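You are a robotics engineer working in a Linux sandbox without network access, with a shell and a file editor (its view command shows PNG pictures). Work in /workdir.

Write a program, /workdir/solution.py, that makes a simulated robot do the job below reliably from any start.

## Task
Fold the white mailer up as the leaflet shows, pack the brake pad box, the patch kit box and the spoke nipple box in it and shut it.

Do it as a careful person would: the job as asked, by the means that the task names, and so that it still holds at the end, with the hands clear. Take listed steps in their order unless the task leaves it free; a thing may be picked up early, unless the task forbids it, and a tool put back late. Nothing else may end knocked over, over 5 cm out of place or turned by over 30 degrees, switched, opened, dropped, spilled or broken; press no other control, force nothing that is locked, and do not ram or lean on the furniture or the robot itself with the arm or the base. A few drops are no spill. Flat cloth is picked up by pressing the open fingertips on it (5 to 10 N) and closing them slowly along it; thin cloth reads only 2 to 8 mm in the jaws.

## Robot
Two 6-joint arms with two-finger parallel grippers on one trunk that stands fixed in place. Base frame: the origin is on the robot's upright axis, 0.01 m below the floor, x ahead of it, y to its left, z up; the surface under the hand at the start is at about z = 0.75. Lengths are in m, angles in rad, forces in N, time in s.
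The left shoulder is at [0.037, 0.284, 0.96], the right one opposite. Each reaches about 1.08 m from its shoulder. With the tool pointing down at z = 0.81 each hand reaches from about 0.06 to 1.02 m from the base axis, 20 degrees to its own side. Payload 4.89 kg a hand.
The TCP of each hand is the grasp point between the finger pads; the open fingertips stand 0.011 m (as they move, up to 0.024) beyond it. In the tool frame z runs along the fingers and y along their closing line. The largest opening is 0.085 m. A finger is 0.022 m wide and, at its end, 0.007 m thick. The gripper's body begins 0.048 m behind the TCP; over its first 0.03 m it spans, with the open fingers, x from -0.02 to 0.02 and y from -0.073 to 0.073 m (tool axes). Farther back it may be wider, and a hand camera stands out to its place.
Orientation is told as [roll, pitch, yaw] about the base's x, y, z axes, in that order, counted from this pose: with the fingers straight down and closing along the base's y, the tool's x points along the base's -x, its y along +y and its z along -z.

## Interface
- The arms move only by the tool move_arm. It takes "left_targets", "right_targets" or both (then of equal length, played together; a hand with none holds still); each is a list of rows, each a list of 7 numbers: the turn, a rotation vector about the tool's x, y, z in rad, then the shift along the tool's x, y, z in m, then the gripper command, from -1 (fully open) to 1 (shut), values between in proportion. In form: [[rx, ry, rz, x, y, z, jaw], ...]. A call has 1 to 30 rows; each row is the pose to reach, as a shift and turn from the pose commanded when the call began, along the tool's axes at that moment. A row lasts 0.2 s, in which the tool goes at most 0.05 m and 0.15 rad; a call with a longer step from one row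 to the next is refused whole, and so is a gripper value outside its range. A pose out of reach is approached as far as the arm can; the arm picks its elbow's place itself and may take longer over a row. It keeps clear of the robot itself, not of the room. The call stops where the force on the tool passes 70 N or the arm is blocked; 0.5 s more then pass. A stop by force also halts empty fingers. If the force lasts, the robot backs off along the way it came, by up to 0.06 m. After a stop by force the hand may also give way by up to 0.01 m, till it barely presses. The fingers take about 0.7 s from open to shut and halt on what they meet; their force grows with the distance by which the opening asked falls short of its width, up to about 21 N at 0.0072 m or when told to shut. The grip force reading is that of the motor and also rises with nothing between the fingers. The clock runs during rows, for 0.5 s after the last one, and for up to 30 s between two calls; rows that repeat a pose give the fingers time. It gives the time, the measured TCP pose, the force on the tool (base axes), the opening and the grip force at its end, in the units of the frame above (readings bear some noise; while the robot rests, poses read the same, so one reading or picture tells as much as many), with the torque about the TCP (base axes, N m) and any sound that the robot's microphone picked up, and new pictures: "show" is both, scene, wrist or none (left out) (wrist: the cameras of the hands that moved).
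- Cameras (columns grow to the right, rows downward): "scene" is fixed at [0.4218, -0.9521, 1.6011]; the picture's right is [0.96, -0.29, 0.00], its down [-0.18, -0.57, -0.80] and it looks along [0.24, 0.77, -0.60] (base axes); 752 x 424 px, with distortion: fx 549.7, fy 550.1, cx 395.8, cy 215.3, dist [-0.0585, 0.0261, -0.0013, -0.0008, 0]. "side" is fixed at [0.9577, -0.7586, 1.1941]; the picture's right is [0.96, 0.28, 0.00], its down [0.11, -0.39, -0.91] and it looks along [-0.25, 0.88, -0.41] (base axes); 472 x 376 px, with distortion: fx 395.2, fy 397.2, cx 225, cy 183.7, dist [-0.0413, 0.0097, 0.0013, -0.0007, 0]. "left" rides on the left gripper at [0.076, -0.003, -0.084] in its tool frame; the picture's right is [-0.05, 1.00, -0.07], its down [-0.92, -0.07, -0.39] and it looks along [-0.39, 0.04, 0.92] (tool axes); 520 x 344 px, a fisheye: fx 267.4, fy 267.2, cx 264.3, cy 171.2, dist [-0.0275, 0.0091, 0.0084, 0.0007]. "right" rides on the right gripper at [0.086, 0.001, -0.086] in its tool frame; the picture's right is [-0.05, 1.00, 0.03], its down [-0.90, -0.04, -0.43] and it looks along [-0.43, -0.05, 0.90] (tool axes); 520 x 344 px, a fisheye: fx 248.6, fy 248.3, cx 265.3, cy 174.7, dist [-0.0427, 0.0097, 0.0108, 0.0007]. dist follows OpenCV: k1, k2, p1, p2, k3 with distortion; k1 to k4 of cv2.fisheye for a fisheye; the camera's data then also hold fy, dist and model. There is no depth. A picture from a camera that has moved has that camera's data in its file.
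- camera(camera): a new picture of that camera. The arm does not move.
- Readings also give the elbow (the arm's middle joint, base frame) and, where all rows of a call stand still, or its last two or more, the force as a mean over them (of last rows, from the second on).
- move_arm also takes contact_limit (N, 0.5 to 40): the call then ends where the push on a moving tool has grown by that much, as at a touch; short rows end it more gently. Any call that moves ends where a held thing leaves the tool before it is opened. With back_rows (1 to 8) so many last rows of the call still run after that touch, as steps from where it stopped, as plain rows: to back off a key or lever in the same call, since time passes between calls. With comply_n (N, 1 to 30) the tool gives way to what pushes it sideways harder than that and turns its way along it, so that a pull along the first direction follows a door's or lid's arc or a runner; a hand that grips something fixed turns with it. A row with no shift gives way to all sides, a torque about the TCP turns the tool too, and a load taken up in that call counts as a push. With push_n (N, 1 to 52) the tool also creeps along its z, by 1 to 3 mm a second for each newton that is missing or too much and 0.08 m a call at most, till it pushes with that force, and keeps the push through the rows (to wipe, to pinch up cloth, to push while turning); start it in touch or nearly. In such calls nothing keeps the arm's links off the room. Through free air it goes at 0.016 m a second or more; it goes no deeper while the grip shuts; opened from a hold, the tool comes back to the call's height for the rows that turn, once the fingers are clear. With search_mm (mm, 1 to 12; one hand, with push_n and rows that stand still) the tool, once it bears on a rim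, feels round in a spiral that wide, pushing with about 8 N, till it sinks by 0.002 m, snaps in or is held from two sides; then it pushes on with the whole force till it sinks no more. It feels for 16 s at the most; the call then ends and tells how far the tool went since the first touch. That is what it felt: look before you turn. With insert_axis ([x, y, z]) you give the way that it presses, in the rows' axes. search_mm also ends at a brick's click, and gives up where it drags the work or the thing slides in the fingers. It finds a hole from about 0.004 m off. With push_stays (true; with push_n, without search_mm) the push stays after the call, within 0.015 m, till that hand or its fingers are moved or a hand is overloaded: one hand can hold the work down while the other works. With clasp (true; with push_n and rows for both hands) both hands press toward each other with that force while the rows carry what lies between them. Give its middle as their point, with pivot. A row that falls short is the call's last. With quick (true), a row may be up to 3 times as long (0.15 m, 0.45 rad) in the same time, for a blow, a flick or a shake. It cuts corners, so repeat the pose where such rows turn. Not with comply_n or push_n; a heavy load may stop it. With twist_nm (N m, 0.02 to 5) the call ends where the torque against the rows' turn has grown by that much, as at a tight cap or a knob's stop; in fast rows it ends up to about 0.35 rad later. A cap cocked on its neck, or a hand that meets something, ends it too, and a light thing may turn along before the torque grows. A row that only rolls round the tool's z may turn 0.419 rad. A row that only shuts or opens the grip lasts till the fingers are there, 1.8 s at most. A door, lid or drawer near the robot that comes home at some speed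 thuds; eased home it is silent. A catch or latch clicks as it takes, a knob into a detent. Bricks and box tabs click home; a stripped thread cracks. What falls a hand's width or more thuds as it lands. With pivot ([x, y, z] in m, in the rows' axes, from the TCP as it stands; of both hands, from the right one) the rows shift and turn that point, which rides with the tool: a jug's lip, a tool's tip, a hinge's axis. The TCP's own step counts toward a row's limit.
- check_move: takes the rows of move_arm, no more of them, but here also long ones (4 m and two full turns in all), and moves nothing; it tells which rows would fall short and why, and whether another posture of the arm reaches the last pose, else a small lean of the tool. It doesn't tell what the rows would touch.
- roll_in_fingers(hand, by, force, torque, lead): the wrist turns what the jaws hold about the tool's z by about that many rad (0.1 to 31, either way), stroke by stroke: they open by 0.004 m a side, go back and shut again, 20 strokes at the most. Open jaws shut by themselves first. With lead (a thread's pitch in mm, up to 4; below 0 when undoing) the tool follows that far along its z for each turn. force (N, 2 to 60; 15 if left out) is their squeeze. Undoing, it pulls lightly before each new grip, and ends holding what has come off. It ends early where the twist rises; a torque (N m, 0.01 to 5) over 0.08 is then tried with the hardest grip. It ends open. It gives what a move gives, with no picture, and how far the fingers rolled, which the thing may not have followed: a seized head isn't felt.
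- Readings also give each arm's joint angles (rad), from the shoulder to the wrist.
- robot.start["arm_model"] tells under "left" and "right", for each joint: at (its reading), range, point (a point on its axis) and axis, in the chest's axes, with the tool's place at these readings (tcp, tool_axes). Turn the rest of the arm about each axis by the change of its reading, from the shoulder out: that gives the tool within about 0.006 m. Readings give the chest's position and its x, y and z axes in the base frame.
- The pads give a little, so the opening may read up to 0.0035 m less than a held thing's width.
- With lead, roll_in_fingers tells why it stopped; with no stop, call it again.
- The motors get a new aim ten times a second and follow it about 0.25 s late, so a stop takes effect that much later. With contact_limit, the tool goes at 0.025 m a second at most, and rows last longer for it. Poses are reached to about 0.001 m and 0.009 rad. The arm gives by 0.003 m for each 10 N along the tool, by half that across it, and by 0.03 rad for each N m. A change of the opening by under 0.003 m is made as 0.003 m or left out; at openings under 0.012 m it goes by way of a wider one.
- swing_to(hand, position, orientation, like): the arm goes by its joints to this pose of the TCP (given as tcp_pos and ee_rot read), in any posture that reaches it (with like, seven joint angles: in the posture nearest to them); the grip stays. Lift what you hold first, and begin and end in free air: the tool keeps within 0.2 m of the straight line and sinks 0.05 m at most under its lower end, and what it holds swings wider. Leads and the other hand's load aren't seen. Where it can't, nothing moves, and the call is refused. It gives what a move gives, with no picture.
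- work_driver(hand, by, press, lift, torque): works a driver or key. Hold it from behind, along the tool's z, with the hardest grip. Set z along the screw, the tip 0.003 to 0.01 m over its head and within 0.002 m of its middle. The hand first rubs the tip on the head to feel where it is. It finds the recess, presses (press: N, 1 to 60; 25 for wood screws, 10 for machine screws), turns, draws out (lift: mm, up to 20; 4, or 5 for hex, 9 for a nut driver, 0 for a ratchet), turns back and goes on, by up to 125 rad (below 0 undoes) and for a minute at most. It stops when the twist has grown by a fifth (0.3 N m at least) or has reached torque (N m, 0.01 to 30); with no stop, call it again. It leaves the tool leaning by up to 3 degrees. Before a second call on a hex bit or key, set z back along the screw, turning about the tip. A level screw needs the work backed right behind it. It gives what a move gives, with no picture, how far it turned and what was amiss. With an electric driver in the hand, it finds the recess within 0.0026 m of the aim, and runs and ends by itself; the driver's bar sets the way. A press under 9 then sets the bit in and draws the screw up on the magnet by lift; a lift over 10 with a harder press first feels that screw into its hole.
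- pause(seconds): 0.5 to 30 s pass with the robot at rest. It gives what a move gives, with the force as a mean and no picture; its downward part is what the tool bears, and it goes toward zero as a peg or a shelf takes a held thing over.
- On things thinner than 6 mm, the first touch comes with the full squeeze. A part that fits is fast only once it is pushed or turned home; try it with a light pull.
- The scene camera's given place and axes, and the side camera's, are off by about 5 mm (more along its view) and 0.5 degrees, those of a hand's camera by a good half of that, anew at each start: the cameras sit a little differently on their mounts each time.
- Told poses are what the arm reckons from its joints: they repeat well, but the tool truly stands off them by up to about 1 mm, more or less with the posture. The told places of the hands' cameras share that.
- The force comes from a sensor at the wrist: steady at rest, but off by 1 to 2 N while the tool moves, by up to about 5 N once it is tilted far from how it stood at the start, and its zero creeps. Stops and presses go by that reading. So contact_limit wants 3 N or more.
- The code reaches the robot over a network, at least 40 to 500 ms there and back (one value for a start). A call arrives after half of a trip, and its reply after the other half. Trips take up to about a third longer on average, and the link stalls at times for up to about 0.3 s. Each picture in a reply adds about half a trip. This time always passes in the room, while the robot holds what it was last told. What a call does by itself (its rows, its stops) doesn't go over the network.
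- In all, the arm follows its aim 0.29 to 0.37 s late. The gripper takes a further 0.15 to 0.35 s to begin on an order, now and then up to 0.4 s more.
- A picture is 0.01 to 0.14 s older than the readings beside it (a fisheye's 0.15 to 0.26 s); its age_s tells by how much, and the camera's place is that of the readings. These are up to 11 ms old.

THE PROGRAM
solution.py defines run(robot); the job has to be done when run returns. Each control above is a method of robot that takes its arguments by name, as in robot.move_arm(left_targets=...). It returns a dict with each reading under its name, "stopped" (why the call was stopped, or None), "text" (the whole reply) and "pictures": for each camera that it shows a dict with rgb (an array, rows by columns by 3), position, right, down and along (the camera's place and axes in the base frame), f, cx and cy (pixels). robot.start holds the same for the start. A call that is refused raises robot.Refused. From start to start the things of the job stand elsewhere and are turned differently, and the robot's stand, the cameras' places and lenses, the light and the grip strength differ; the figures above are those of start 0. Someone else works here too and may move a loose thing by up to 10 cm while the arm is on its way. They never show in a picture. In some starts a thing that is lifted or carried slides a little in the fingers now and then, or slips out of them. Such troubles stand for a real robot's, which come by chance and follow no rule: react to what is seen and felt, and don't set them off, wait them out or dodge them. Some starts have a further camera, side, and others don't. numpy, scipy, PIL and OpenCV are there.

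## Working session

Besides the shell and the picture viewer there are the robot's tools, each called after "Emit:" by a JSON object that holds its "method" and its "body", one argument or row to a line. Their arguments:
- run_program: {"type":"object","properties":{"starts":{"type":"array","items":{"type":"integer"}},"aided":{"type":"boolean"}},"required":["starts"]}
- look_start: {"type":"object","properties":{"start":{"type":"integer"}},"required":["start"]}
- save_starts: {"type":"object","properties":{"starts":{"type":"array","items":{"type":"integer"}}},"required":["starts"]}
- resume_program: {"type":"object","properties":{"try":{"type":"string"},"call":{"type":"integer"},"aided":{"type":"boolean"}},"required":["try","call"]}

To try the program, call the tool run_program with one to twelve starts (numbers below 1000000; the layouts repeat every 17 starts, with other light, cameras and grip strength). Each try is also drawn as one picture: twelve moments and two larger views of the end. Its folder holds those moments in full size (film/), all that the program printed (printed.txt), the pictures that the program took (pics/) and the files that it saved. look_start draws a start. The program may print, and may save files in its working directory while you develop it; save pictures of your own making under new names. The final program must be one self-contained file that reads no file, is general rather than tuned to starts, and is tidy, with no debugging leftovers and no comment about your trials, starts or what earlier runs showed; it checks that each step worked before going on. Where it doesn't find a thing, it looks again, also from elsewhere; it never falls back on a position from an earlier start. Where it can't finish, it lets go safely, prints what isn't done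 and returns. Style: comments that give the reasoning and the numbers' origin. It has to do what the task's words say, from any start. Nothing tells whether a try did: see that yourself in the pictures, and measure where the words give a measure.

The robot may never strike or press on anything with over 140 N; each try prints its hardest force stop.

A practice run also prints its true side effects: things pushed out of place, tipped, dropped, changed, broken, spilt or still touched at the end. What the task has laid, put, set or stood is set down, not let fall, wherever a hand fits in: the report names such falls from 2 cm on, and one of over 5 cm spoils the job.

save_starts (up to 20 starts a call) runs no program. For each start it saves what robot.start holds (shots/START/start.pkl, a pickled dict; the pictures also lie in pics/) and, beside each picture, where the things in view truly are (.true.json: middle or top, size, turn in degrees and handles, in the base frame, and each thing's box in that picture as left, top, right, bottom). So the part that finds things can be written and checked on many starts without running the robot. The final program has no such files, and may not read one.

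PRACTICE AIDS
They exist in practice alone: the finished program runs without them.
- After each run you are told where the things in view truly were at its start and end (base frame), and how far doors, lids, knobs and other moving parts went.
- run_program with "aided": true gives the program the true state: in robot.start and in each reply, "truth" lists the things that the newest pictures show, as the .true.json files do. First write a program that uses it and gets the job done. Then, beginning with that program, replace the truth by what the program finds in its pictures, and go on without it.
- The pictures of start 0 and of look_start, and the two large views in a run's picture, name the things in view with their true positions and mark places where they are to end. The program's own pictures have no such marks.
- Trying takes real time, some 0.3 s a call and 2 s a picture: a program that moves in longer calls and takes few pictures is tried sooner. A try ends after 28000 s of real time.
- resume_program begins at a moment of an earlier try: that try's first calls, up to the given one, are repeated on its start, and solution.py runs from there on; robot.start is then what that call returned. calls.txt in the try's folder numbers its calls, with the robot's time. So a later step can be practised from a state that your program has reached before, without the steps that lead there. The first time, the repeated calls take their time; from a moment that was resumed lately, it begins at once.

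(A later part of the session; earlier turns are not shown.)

```bash
cd /workdir && wc -l src/*.py && grep -nE "bend_flap|LOOK" runs/081_start591216/log.txt | head -60
```

```text
  164 src/a_geom.py
  311 src/b_view.py
  191 src/c_arms.py
  900 src/d_job.py
 1566 total
25:  LOOK 35 lift_back:941 1s q0.59 B=36 Lid=1 d[-0.8 -0.   0. ] ERR[-0.3  0.3  0. ] 
43:  LOOK 53 lift_front:979 1s q0.51 F=44 B=35 d[ 1.1  1.8 -0. ] ERR[-0.  -0.1  0. ] 
56:  LOOK 67 overbend_back:1011 1s q0.45 B=85 Lid=-3 lbE=-8 rbE=-3 d[ 0.2 -0.6 -0.2] ERR[-0.3 -0.5 -0. ] 
61:  LOOK 73 overbend_front:1022 1s q0.47 F=87 lfE=-4 rfE=-7 d[2.5 1.8 1. ] ERR[-0.8 -0.5  0.2] lfE:-4/-7
76:  LOOK 87 fold_tray:1213 0s q0.43 F=89 B=82 Lid=-4 d[-0.6  2.1  0. ] ERR[-1.6  0.3  0.1] rbE:-3/-10
82:  LOOK 93 fold_ear:1087 1s q0.44 B=75 Lid=-5 lbE=88 d[-0.2  0.5  0.1] ERR[-1.3  0.7 -0.1] rbE:-3/-10
88:  LOOK 99 fold_ear:1087 1s q0.46 B=75 Lid=-6 lfE=94 d[1.3 0.1 0.1] ERR[-0.7  0.5  0. ] lfE:94/91 rbE:-3/-10
92:  LOOK 103 fold_tray:1217 1s q0.41 F=86 B=76 Lid=-4 d[-0.3 -0.5  0.1] ERR[-0.1  0.2  0. ] lfE:93/91
98:  LOOK 109 fold_tray:1213 1s q0.46 F=89 B=75 Lid=-5 d[0.7 0.7 0.3] ERR[-0.6  0.2  0.2] 
104:  LOOK 115 fold_ear:1087 1s q0.46 B=75 Lid=-6 rbE=90 d[-0.3 -0.3 -0.5] ERR[-0.8 -0.1 -0. ] 
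110:  LOOK 121 fold_ear:1087 1s q0.49 B=75 Lid=-7 rfE=92 d[ 0.6  0.2 -0. ] ERR[-0.2  0.2 -0.1] 
124:  LOOK 136 lift:1111 1s q0.42 rO=38 rT=7 rI=1 d[-0.   0.   0.2] ERR[-0.1  0.1  0.2] rfE:93/90
128:  LOOK 140 fold_tray:1217 1s q0.45 F=86 B=76 Lid=-7 d[-0.9  0.7 -0.2] ERR[-0.5  0.9 -0. ] rfE:93/90
134:  LOOK 146 fold_tray:1213 1s q0.47 F=90 B=74 Lid=-7 d[ 0.4 -0.7  0. ] ERR[-0.9  0.2 -0. ] 
146:  LOOK 159 lift:1111 1s q0.42 lO=40 lT=3 lI=-1 d[ 0.3  0.8 -0.2] ERR[-0.5  0.9 -0.2] 
152:  LOOK 165 push:1128 1s q0.42 B=86 Lid=-6 d[ 0.  -0.3  0.1] ERR[-0.4  0.6 -0.2] Lid:-6/-4
164:  LOOK 177 roll:1202 1s q0.39 lO=89 lT=91 lI=90 B=88 Lid=-5 d[-0.4 -0.1 -0.1] ERR[-0.7  0.5 -0.2] lfE:93/90 lT:91/89
168:  LOOK 181 fold_tray:1217 1s q0.39 F=89 B=89 Lid=-5 d[ 0.1 -0.5  0.3] ERR[-0.2 -0.  -0.1] lfE:93/90
174:  LOOK 187 fold_tray:1213 1s q0.39 F=89 B=88 Lid=-5 d[ 1.1  2.3 -0.1] ERR[0.2 2.2 0.1] lfE:93/90
186:  LOOK 199 roll:1202 1s q0.35 rO=90 rT=87 rI=87 B=89 Lid=-4 d[-0.1 -0.7  0.2] ERR[0.1 1.6 0.3] lfE:93/90 lI:88/91 rT:87/94
190:  LOOK 203 fold_tray:1217 1s q0.37 F=90 B=88 Lid=-2 d[-1.3 -0.2 -0.6] ERR[-1.3  1.  -0.3] lfE:93/90 lI:88/91 rT:88/94
210:  LOOK 249 inspect:1235 0s q0.38  d[ 1.1 -4.7  0.3] ERR[-0.2 -0.8  0.1] rT:89/94 rI:89/86
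234:  LOOK 302 inspect:1235 0s q0.41  d[0.3 0.7 0.1] ERR[ 0.1 -0.6  0.1] rT:89/94 rI:89/86
255:  LOOK 346 inspect:1235 0s q0.41  d[0.7 0.2 0. ] ERR[-0.2 -0.3  0. ] rT:89/94 rI:89/86
263:  LOOK 354 shut:1537 0s q0.35 Lid=-4 d[-0.4 -0.1 -0.3] ERR[-0.1  0.5 -0.3] lfE:93/90 rT:88/94
264:[355|821] bend_flap:1413 l[ 76.2  62.9 255.2] F[-0.9 -0.6  1.2] g39.6/0   
265:[356|823] bend_flap:1414 l[ 69.6  24.4 189.9] F[-1.2 -1.   1.2] g39.6/0   
266:[357|824] bend_flap:1415 l[ 69.8  24.9 190.6] F[-0.3 -1.3  2.1] g2.7/37 B=90  
267:[358|830] bend_flap:1416 l[109.1  25.6 158.1] F[-5.1 -6.1  8.9] g2.7/36 B=87 Lid=-32 T=118 patch=[  3 -56  13]0/1 spoke=[ 4 -1 12]0/1  
268:[359|833] bend_flap:1418 l[ 43.5  25.7 182.7] F[-3.6 -5.8  5.1] g2.7/36 B=90 Lid=0 T=67 patch=[  3 -56  13]0/1 spoke=[ 4 -1 12]0/1  
269:[360|835] bend_flap:1419 l[ 43.4  25.7 183. ] F[-3.8 -5.3  4.3] g30.0/0 Lid=-3 T=63  
272:  LOOK 363 bend_flap:1421 1s q0.36 Lid=-3 T=16 d[0.5 0.9 0.2] ERR[-0.3  0.6 -0.3] lfE:93/90 rO:92/90 rT:87/94
273:[364|845] bend_flap:1413 l[ 46.5  63.  253. ] F[-1.4 -1.6  2.2] g39.9/0   
274:[365|847] bend_flap:1414 l[ 60.8  25.1 191.7] F[-1.8 -1.6  4.4] g39.9/0 T=85 patch=[  2 -56  13]0/1 spoke=[ 3 -1 12]0/1  
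275:[366|849] bend_flap:1415 l[ 60.1  24.6 191.4] F[-1.1 -2.3  3.8] g0.0/33 Lid=-8 T=74 patch=[  2 -56  13]0/1 spoke=[ 3 -1 12]0/1  
276:[367|854] bend_flap:1416 l[108.4  24.7 156.8] F[-3.8 -4.9  9.9] g0.0/33 Lid=-36 T=150  
277:[368|857] bend_flap:1418 l[ 43.3  24.6 181.2] F[-3.4 -4.2  5.4] g0.0/32 Lid=-1 T=105  
278:[369|859] bend_flap:1419 l[ 42.9  24.5 181.7] F[-4.1 -4.6  7. ] g30.9/0 Lid=1 T=118  
281:  LOOK 372 bend_flap:1421 1s q0.39 Lid=-4 T=83 d[0.  0.4 0.2] ERR[-0.5  1.3  0. ] lfE:93/90 rT:86/94
286:  LOOK 377 bend_wings:1471 1s q0.37 lW=1 d[-0.3  0.  -0.3] ERR[-0.3  1.2 -0.1] lfE:93/90 rO:93/90 rT:86/94
292:  LOOK 383 bend_wing:1429 1s q0.39 Lid=-4 d[-0.5 -0.6  0.2] ERR[-0.4  0.6 -0.2] lfE:93/90 rO:93/90 rT:86/94
309:  LOOK 400 bend_wing:1465 1s q0.38 Lid=-4 lW=87 d[-0.   0.5  0. ] ERR[-0.8  1.   0. ] lfE:93/90 rO:93/90 rT:85/94
311:  LOOK 402 bend_wings:1471 1s q0.35 rW=1 d[ 0.3 -1.5  0. ] ERR[-0.6 -0.6  0. ] lfE:93/90 rT:86/94
316:  LOOK 407 bend_wing:1429 1s q0.31 Lid=-3 d[0.4 0.9 0. ] ERR[-0.6  0.1  0. ] lfE:93/90
332:  LOOK 423 bend_wing:1465 1s q0.36 Lid=-3 rW=89 d[ 0.4  0.7 -0.5] ERR[-0.4 -0.  -0.1] lfE:93/90 rT:85/94
348:  LOOK 441 shut_lid:1528 1s q0.33 Lid=76 T=111 d[ 1.6  0.3 -0.7] ERR[-0.6  1.  -0.2] lfE:93/90 rT:85/94
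359:  LOOK 453 shut_lid:1528 2s q0.33 Lid=78 T=112 d[ 0.3 -0.6  0.1] ERR[-0.3  0.6 -0.1] lfE:93/90 rT:85/94
370:  LOOK 465 shut_lid:1528 1s q0.33 Lid=77 T=107 d[-0.  -0.1 -0. ] ERR[-0.5  0.5 -0.1] lfE:93/90 rT:85/94
381:  LOOK 477 shut_lid:1528 1s q0.34 Lid=77 T=113 d[ 0.2 -0.1  0. ] ERR[-0.4  1.1  0. ] lfE:93/90 rT:85/94
392:  LOOK 489 shut_lid:1528 2s q0.34 Lid=77 T=101 d[ 0.4 -0.5 -0. ] ERR[-0.4  0.6  0.1] lfE:93/90 rT:85/94
```

```bash
cd /workdir && sed -n 1,420p src/d_job.py
```

```text
# ---------------------------------------------------------------- the job

def insist(what, act, done, tries=5):
    """Acts until the check is met. act is told which try it is, counted from 0."""
    for attempt in range(tries):
        if done():
            return
        act(attempt)
    if not done():
        raise GiveUp(what + " didn't work")


class Bench:
    """What is known of the things on the table, and the moves that all steps share.

    Throughout, s is the side of the hand that acts, and -s that of the other one.
    """

    def __init__(self, robot):
        self.robot, self.arms = robot, Arms(robot)
        self.mounts = {s: np.zeros(6) for s in SIDE}    # how each hand's camera is off
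        self.whites = {}                                # the card's colour in each camera
        # The middle of the region in which the flat blank is looked for.
        self.mailer = {**dict.fromkeys(PANELS, 0.0), "x": 550, "y": 0, "z": 742, "yaw": 0}
        self.cartons, self.sizes = dict.fromkeys(CARTONS), dict.fromkeys(CARTONS)

    def view(self, side):
        picture = self.robot.camera(camera=SIDE[side])["pictures"][SIDE[side]]
        return View(picture, side, self.mounts[side], self.arms.blocks(side))

    def adopt(self, state):
        """Takes this as the mailer's state, and so as the frame of all further moves."""
        self.mailer = state
        # The soft pads first bear on a surface 0.8 mm below where the pictures put it.
        self.arms.origin = vec(state["x"], state["y"], state["z"] - 0.8)
        self.arms.frame = about(UP, state["yaw"])

    def on(self, panel, point, angle=None):
        """Where a point of the flat blank is now, or would be with its panel at this angle."""
        state = {**self.mailer, "x": 0, "y": 0, "z": 0, "yaw": 0}
        if angle is not None:
            state[panel] = angle
        _, axes, origin = mailer_parts(state)[panel]
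        return origin + axes @ point

    def aloft(self, point, axes):
        """A pose for looking. It goes by the robot's axes, however the mailer is turned."""
        return self.arms.frame.T @ point, self.arms.frame.T @ axes, OPEN

    def park(self, s, *way):
        """Out of the other hand's way, with the whole mailer in view."""
        self.arms.travel(s, [*way, self.aloft(vec(-40, s * 200, 190), tool(s, out=25, spin=60))])

    def look(self, s, expected=None):
        """Measures the mailer from the hand's parking place.

        expected: {panel: (least, likely, greatest angle)} for the folds just worked.
        """
        expected = expected or {}
        state = {**self.mailer, **{name: angles[1] for name, angles in expected.items()}}
        ranges = {name: angles[::2] for name, angles in expected.items()}
        self.park(s)
        views = [self.view(s)]
        fit = track_mailer(views, state, ranges)
        if fit is None:         # look again, from higher up and from another way
            self.arms.travel(s, [self.aloft(vec(-40, s * 150, 260), tool(s, out=10, spin=30))])
            fit = track_mailer(views + [self.view(s)], state, ranges)
            self.park(s)
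        if fit is None:
            raise GiveUp("the mailer can't be made out")
        self.adopt(fit)

    def find_blank(self):
        """Finds the flat blank, and uses it as a chart to calibrate both hand cameras."""
        for x in (None, 400, 550):      # from where the hands stand, then from high over the table
            if x:
                self.adopt({**self.mailer, "x": 550, "y": 0, "yaw": 0})
                for s in SIDE:
                    self.mounts[s][:] = 0
                    self.arms.travel(s, [(vec(x - 550, s * 170, 330), tool(s), OPEN)])
            views = [self.view(s) for s in SIDE]
            state = search(views, mailer_parts, self.mailer, 260, 10, span(-60, 60, 3.3))
            if self.calibrate(views, state) and self.calibrate(self.circle(), self.mailer):
                return
        raise GiveUp("the mailer can't be found")

    def circle(self):
        """Views from ways far apart, which tell a camera's error from the blank's place."""
        views = []
        for s in SIDE:
            self.park(s)
        for s in SIDE:
            for y, spin in ((50, 110), (20, -45)):
                self.arms.travel(s, [(vec(20, s * y, 140), tool(s, spin=spin), OPEN)])
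                views.append(self.view(s))
            self.park(s)
            views.append(self.view(s))
        return views

    def calibrate(self, views, state):
        """Fits the blank and the cameras' mounts together; tells whether all views agree."""
        state = refine(views, mailer_parts, state, dict(x=20, y=20, z=15, yaw=5),
                       widths=(6, 4, 2.5, 1.5, 1, 1), calibrate=True)
        parts = mailer_parts(state)
        results = [match([view], parts) for view in views]
        if quality(views, parts) < 0.3 or any(total < 0.25 * count - 10 for total, count in results):
            return False
        self.adopt(state)
        spots = np.array(list(product(span(-40, 200, 20), span(-70, 70, 20), [3])))
        for view in views:
            cells = view.cell(view.project(spots @ self.arms.frame.T + self.arms.origin))
            self.whites[view.hand] = np.median(view.rgb[cells], axis=0) + 1
        return True

    def local(self, carton):
        """A carton's x, y and turn in the mailer's frame; the turn between -90 and 90."""
        x, y, _ = self.arms.frame.T @ (vec(carton["x"], carton["y"], 0) - self.arms.origin)
        return x, y, (carton["yaw"] - self.mailer["yaw"] + 90) % 180 - 90

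    def inside(self, carton):
        x, y, _ = self.local(carton)
        return abs(x) < HALF_DEPTH and abs(y) < HALF_WIDTH - BOARD

    def level(self, point):
        """The height of what a carton at this point lies on: the mailer's floor or the table."""
        inside = point is not None and self.inside(dict(x=point[0], y=point[1], yaw=0))
        return self.mailer["z"] + BOARD * inside

    def spot(self, s, names, view=None):
        """Looks for cartons from where the hand is; tells whether all of them were seen."""
        view = view or self.view(s)
        for name in names:
            self.cartons[name] = find_carton(view, self.whites[s], name, self.level,
                                             self.cartons[name], self.sizes[name])
        return all(self.cartons[name] for name in names)

    def survey(self, names):
        """Looks over the table from one place after another until these cartons are found."""
        # The blank's side walls reach out 230 mm, so the first look is just beyond them.
        places = list(product(((20, 290), (-20, 40), (150, 290), (-90, 290), (20, 420)), SIDE))
        while missing := [name for name in names if not self.cartons[name]]:
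            if not places:
                raise GiveUp("the " + " and the ".join(missing) + " can't be found")
            (x, y), s = places.pop(0)
            pose = self.aloft(vec(x, s * y, 260), tool(s))
            if self.arms.reaches(s, [pose]):
                self.arms.travel(s, [self.arms.pose(s, 70 * UP), pose])
                self.spot(s, missing)
                self.park(s, self.aloft(vec(-40, s * 200, 260), tool(s)))

    def handy(self, poses, first):
        """The side whose arm reaches all of poses(side), the first one by preference."""
        return next((s for s in (first, -first) if self.arms.reaches(s, poses(s))), first)

    def pin(self, s, pose, force):
        """Holds the mailer down with the fingertips, from a pose just over it."""
        self.arms.go(s, [(pose[0] + 60 * UP, *pose[1:])], within=5)
        self.arms.go(s, [pose], step=20, within=5)
        self.arms.press(s, force)

    def hold_front(self, s):
        """Pinches the front wall, leaning outward to leave the room over the box free."""
        tip, axes = vec(-57, s * 22, 38), tool(s, out=35, spin=90)
        if np.linalg.norm(self.arms.tip(s) - tip) < 5:
            return
        self.arms.go(s, [backed((tip, axes, 40), 90)], within=5)
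        self.arms.go(s, [(tip, axes, 40)])
        self.arms.grip(s, 0)
        # Card that is clamped between a hard pinch and the table chatters, so lift it a little.
        self.arms.move(s, [(tip + vec(0.7, 0, 1.5), axes, 0)], hold=1)

    def hold_side(self, s):
        """Two fingertips on a side wall's outer edge hold the box and leave the lid its way.

        The hand leans out only as far as the flap needs, since slanting fingertips wedge the
        box away. The jaws are open against their stops, where they can't sway under the load.
        """
        self.pin(s, (vec(0, s * 96, 72), tool(s, out=23, spin=90), OPEN), 26)

    def let_go(self, s, gap=None):
        """Ends a hold. It rises first, so as not to drag the mailer while the arm unloads."""
        if gap:
            self.arms.grip(s, gap)
        lifted = self.arms.pose(s, 12 * UP)
        self.arms.travel(s, [lifted, backed(lifted, 45)], step=20)


class Folder(Bench):
    """Steps 2 to 5 of the leaflet: walls, ears, side walls and their rolled inner walls.

    A crease keeps a bit over half of the angle that it was bent by. So a panel that was lifted
    to square settles at 30 to 45 degrees, which lets a finger get behind it, and a fold that
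    has to stand square by itself is bent by 150 degrees or more.
    """

    def lift_edge(self, s, crease, out, radius, pad, push, force, shrink):
        """Raises a flat panel, under which no finger fits, by friction on its cut edge.

        A pad pushes the edge toward the crease and follows the edge's arc up to square.
        crease: a point of it; out: from there to the edge; push: the way the pad pushes;
        pad(point, angle): the pose that touches this point; shrink: what the panel bows by.
        """
        arms, start = self.arms, crease + radius * out - 5 * push
        # Coming from over the panel, the finger nudges aside a carton that lies in its place.
        arms.travel(s, [pad(start - 20 * out + 70 * UP)])
        arms.go(s, [pad(start + reach * out + 10 * UP) for reach in (-20, -20, -5, 6, 6, 0)], step=20)
        zero = arms.force(s)

        def height():
            return arms.tip(s)[2] - pad(start)[0][2]

        # The fingertip has to ride on the table, or it slips over the 3 mm edge.
        if arms.feel(s, [pad(start - 1.5 * UP)], step=3, limit=3) and height() > 7:
            return arms.travel(s, [arms.pose(s, 70 * UP)])
        for _ in range(4):
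            load = (arms.force(s) - zero)[2]
            if load > 1.5:
                break
            arms.move(s, [arms.pose(s, 0.35 * (load - 3) * UP)], hold=2)
        if height() < -2.5:             # beyond the table's edge, so go by the pictures
            arms.go(s, [pad(start + 0.7 * UP)], within=0.6)
        low = height()

        def bear_on():
            for _ in range(6):
                felt = arms.force(s) - zero
                missing = force + felt @ push + 0.4 * max(felt[2], 0)    # less the table's friction
                if missing < 1:
                    break
                arms.move(s, [arms.pose(s, min(3, 0.3 + missing / 2.5) * push)], hold=2)

        if arms.move(s, [arms.pose(s, 6 * push)], step=1, hold=2):      # a stop frees the holder too
            return arms.travel(s, [arms.pose(s, 70 * UP + 10 * out)])
        bear_on()
        # Leaving the table upsets the push, so it is set once more 2 mm up.
        arms.move(s, [arms.pose(s, (2 + 0.5 * max((arms.force(s) - zero)[2], 0)) * UP)], step=1, hold=2)
        if (zero - arms.force(s)) @ push > force / 4:
            bear_on()
        first = np.degrees((height() - low) / radius)
        spoke = radius - 0.4 * force                                 # arms give 0.4 mm per N
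        touch = start + arms.pose(s)[0] - pad(start)[0]
        centre = touch - spoke * (out * cos(first) + UP * sin(first))

        def arc(angle):
            length = spoke - shrink * min(1, angle / 30)
            return pad(centre + length * (out * cos(angle) + UP * sin(angle)), angle)

        arms.move(s, [arc(first + (90 - first) * k * k) for k in span(0.02, 1, 0.025)], hold=2)
        arms.move(s, [arc(a) for a in span(85, 50, 7)])              # ease it back
        away = 15 * (out * cos(50) + UP * sin(50))
        arms.travel(s, [arms.pose(s, away), arms.pose(s, away + 35 * UP)], step=15)

    @staticmethod
    def wing_pad(s, point, angle=0):
        """The open jaws, with the inner corner of the far pad at the rear edge of a wing.

        That corner slips off a stiff blank as the edge tilts. So once there is room, the pad
        dips its outer side 5 mm below the card, and then turns till that side bears instead.
        """
        dip, swing = np.interp(angle, (3, 9), (0, 14)), np.interp(angle, (9, 15), (10, 24))
        axes = tool(s, out=dip, near=-2.5, spin=90, swing=swing)
        relief = 2 * HALF_PAD * max(sin(swing - WING_SLANT), 0) * X
        return point + relief - axes @ (-HALF_PAD, s * OPEN / 2, 0), axes, OPEN

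    def lift_back(self, s, attempt):
        """The back wall comes up with the lid, which is lifted by its wing.

        The wing's rear edge is met 164.4 mm from the crease. That resists with 1 to 2.5 N
        there, which a push of 6.5 N carries by friction.
        """
        self.pin(-s, (vec(-20, s * 25, 9), tool(-s, out=30, spin=90), 0), 30)
        self.lift_edge(s, vec(HALF_DEPTH, s * 92, 0), X, 164.4, partial(self.wing_pad, s),
                       vec(-cos(WING_SLANT), -s * sin(WING_SLANT), 0), 6.5 + attempt % 3, shrink=-0.5)
        self.let_go(-s)
        self.look(s, {"back": (0, 35, 50), "lid": (-10, 1, 25)})

    def behind_front(self, s, y, angle):
        """The side of the shut fingers on the front wall's outside, 13 mm past its edge.
        They are clear of the thumb notch if y is more than 17 mm off the middle."""
        point = self.on("front", vec(-108, y, -FACE), angle) - HALF_PAD * X
        return point + (angle < 90) * 13 * vec(-cos(angle), 0, sin(angle) - 1), tool(s), 0

    def lift_front(self, s):
        """The front wall is too short a lever for friction. So one hand tips the blank back by
        its lid, and presses it flat again with the other hand in the way of the front edge."""
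        arms, back = self.arms, self.mailer["back"]

        def over(reach, angle):         # on the lid or on the floor, as they turn about the back crease
            tip = vec(HALF_DEPTH + reach * cos(angle), s * 30, 9 + abs(reach) * sin(angle))
            return tip, tool(-s, out=30, near=12 * (reach > 0), spin=90), 0

        def behind(angle, height=-2):   # a little low, since the blank slides back a bit
            return backed(self.behind_front(s, s * 45, angle), height)

        tipping = [over(90, a) for a in span(back + 12, 6, 2)]
        arms.go(-s, [backed(tipping[0], 60), tipping[0]], within=3)
        arms.move(-s, tipping, hold=2)
        tip, axes, gap = behind(back + 18, 20)
        arms.travel(s, [(tip + vec(-25, s * 25, 130), axes, gap)])
        arms.go(s, [(tip + x * X, axes, gap) for x in (-25, -25, 0)], step=20)
        # Pressing close to the crease takes some 17 N, which also keeps the blank from sliding.
        arms.move(-s, tipping[::-2] + [over(-30, a) for a in (70, *span(back + 8, 3, 3))])
        # The edge sinks by a pad's length. The finger follows it in steps that are too
        # small to pull the floor away from under the other hand.
        for height in (13, 6, -2):
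            arms.move(s, [behind(back + 18, height)], step=4)
            arms.move(-s, [arms.pose(-s, -2 * UP)])
        arms.press(-s, 30)
        arms.move(s, [behind(a) for a in span(back + 18, 90, 5)], hold=2)
        arms.move(s, [behind(a) for a in span(85, 35, 7)])
        arms.travel(s, [arms.pose(s, 70 * UP)])
        self.let_go(-s)
        self.look(s, {"front": (0, 43, 60), "back": (10, back, 45)})

    @staticmethod
    def bent_ears(wall):
        """An overbent wall's ears meet the flat side walls, which bend them outward."""
        return {f"{side} {wall} ear": (-24, -11, 0) for side in SIDE.values()}

    def overbend_back(self, s):
        """Bends the back wall forward to 155 degrees, with the upright lid as a connecting rod."""
        arms, axes = self.arms, tool(s, spin=90)

        def behind(angle):      # the far pad reaches 13 mm past the wing's rear edge
            edge = vec(HALF_DEPTH + 163 * cos(angle) + FACE * sin(angle), s * 110, 163 * sin(angle))
            return edge - vec(OPEN / 2, 0, 13.5 + FACE * cos(angle)), axes, OPEN

        def rod(wall, lid=90, gap=0):   # astride the middle of the wing, 70 mm up the lid
            tip = vec(HALF_DEPTH + WALL * cos(wall) + 70 * cos(lid), s * 110,
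                      FACE + WALL * sin(wall) + 70 * sin(lid))
            return tip, tool(s, near=lid - 90, spin=90), gap

        # The lid makes up 0.6 of the way to that edge. Begin 7 degrees short of it.
        first = self.mailer["back"] + 0.6 * self.mailer["lid"] - 7
        arms.go(s, [backed(behind(first), 110), behind(first)], within=3)
        arms.move(s, [behind(a) for a in span(first, 90, 5)])
        arms.move(s, [arms.pose(s, -12 * UP), (rod(90)[0] - 8 * X, axes, 22)], step=6, hold=1)
        arms.move(s, [rod(90)], step=3, hold=3)
        arms.move(s, [rod(a) for a in (*span(95, 135, 5), *span(137, 155, 2))])
        arms.wait(12)           # the crease creeps while it is held
        # The lid was bent backward meanwhile: a nod forward leaves it leaning just off the box.
        arms.move(s, [rod(a) for a in span(150, 90, 7)] + [rod(90, 100)], hold=2)
        arms.move(s, [rod(90, 85)] + [rod(90, 85, gap) for gap in span(0, 60, 8)], hold=2)
        arms.travel(s, [arms.pose(s, 50 * UP), arms.pose(s, vec(-60, s * 50, 55))])
        self.look(s, {"back": (60, 86, 100), "lid": (-30, -7, 15), **self.bent_ears("back")})

    def overbend_front(self, s):
        """Pushes the front wall over until its ears meet the side walls, and holds it there."""
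        behind = partial(self.behind_front, s, -s * 23)     # near the holder, so as not to turn the blank
        first = max(self.mailer["front"] - 18, 18)
        start = (behind(first)[0] - 3 * X, tool(s), 0)
        self.arms.go(s, [backed(start, 90), start], within=3)
        self.arms.move(s, [behind(a) for a in (*span(first, 135, 7.5), *span(138, 150, 3))])
        self.arms.wait(15)
        self.arms.travel(s, [behind(a) for a in span(140, 60, 10)] + [backed(behind(60), 70)])
        self.look(s, {"front": (40, 85, 100), **self.bent_ears("front")})

    def raise_walls(self):
        """Step 2. The hand on whose side the lid lies does the work, if it reaches."""
        def rear_poses(s):
            return [self.wing_pad(s, vec(230, s * 94, z), angle) for z, angle in ((70, 0), (0, 0), (40, 15))]

        m = self.mailer
        s = self.handy(rear_poses, LEFT if m["y"] + 175 * sin(m["yaw"]) > 0 else RIGHT)
        insist("lifting the back wall", lambda attempt: self.lift_back(s, attempt),
               lambda: self.mailer["back"] > 24, tries=8)
        insist("lifting the front wall", lambda _: self.lift_front(s), lambda: self.mailer["front"] > 25)
        # The holder moves out to a side wall, for the two walls now sweep over the floor.
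        self.pin(-s, (vec(0, -s * 162, 9), tool(-s, out=25, spin=90), OPEN), 40)
        insist("raising the back wall", lambda _: self.overbend_back(s), lambda: self.mailer["back"] > 76)
        insist("raising the front wall", lambda _: self.overbend_front(s), lambda: self.mailer["front"] > 72)
        self.let_go(-s)
        self.park(-s)

    def square_up(self):
        """Slides the mailer, clear of the cartons, to where the hands can lean out on both
        sides of it: square to the robot and 520 mm or more ahead of it. It goes back by
        140 mm at most, which is still well inside where its lid lay."""
        self.survey(list(CARTONS))
        points = np.vstack([edges_of(carton_parts(carton))[0] for carton in self.cartons.values()])
        now = vec(self.mailer["x"], self.mailer["y"], self.mailer["yaw"])

        def cost(path):         # 58 by 230 mm is half of what the floor and flat side walls cover
            rooms = [(np.abs((points - vec(x, y, 0)) @ about(UP, yaw))[:, :2] - (58, 230)).max(1).min()
                     for x, y, yaw in path]
            x, y, yaw = path[-1]
            return abs(x - 520) + 0.3 * abs(y) + 4 * abs(yaw) + 2 * sum(max(20 - room, 0) for room in rooms)

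        # The powers let the sideways shift and the turn come before or after the shift back.
        path = min(([now + k ** vec(1, *powers) * change for k in span(0.1, 1, 0.1)]
                    for change in product(span(0, 140, 20), span(-80, 80, 20), span(0, -now[2], 8))
                    for powers in product((0.4, 2), repeat=2)), key=cost)
        self.arms.travel(LEFT, [self.arms.pose(LEFT, 80 * UP)])
        self.hold_front(RIGHT)
        hold, places = self.arms.pose(RIGHT), []
        for x, y, yaw in path:
            self.adopt({**self.mailer, "x": x, "y": y, "yaw": yaw})
            places.append(self.arms.to_base(*hold))
        self.arms.move(RIGHT, [self.arms.to_mailer(*place) for place in places], step=8, hold=1)

    def fold_ear(self, s, end, attempt):
        """Sweeps an ear inward with the side of the shut fingers, 38 mm from its crease."""
        name = f"{SIDE[s]} {END[end]} ear"

        def behind(angle):
            height = 18 if end == BACK else 35      # low at the back, to pass under the wing
            point = vec(end * (HALF_DEPTH + height), s * 128, -FACE - HALF_PAD)
            tip = self.on(name, point, angle) - FACE * UP
            # Under the lid's wing the hand leans out, and swings round to the front as it goes.
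            share = np.clip((angle - 25) / 125, 0, 1)
            return tip, tool(s, 40 - 20 * share, 0, 90, 90 * share) if end == BACK else tool(s), 0

        if end == BACK:
            start = (behind(0)[0] + 25 * X, *behind(0)[1:])
            self.arms.go(s, [backed(start, 130), start], within=3)
        else:
            self.arms.go(s, [backed(behind(-20), 70), behind(-20)], within=3)
        self.arms.move(s, [behind(a) for a in span(-10, 160 + 4 * attempt, 10)], hold=10)
        self.arms.move(s, [behind(a) for a in span(150, 60, 10)])
        self.arms.travel(s, [backed(behind(60), 85)])
```

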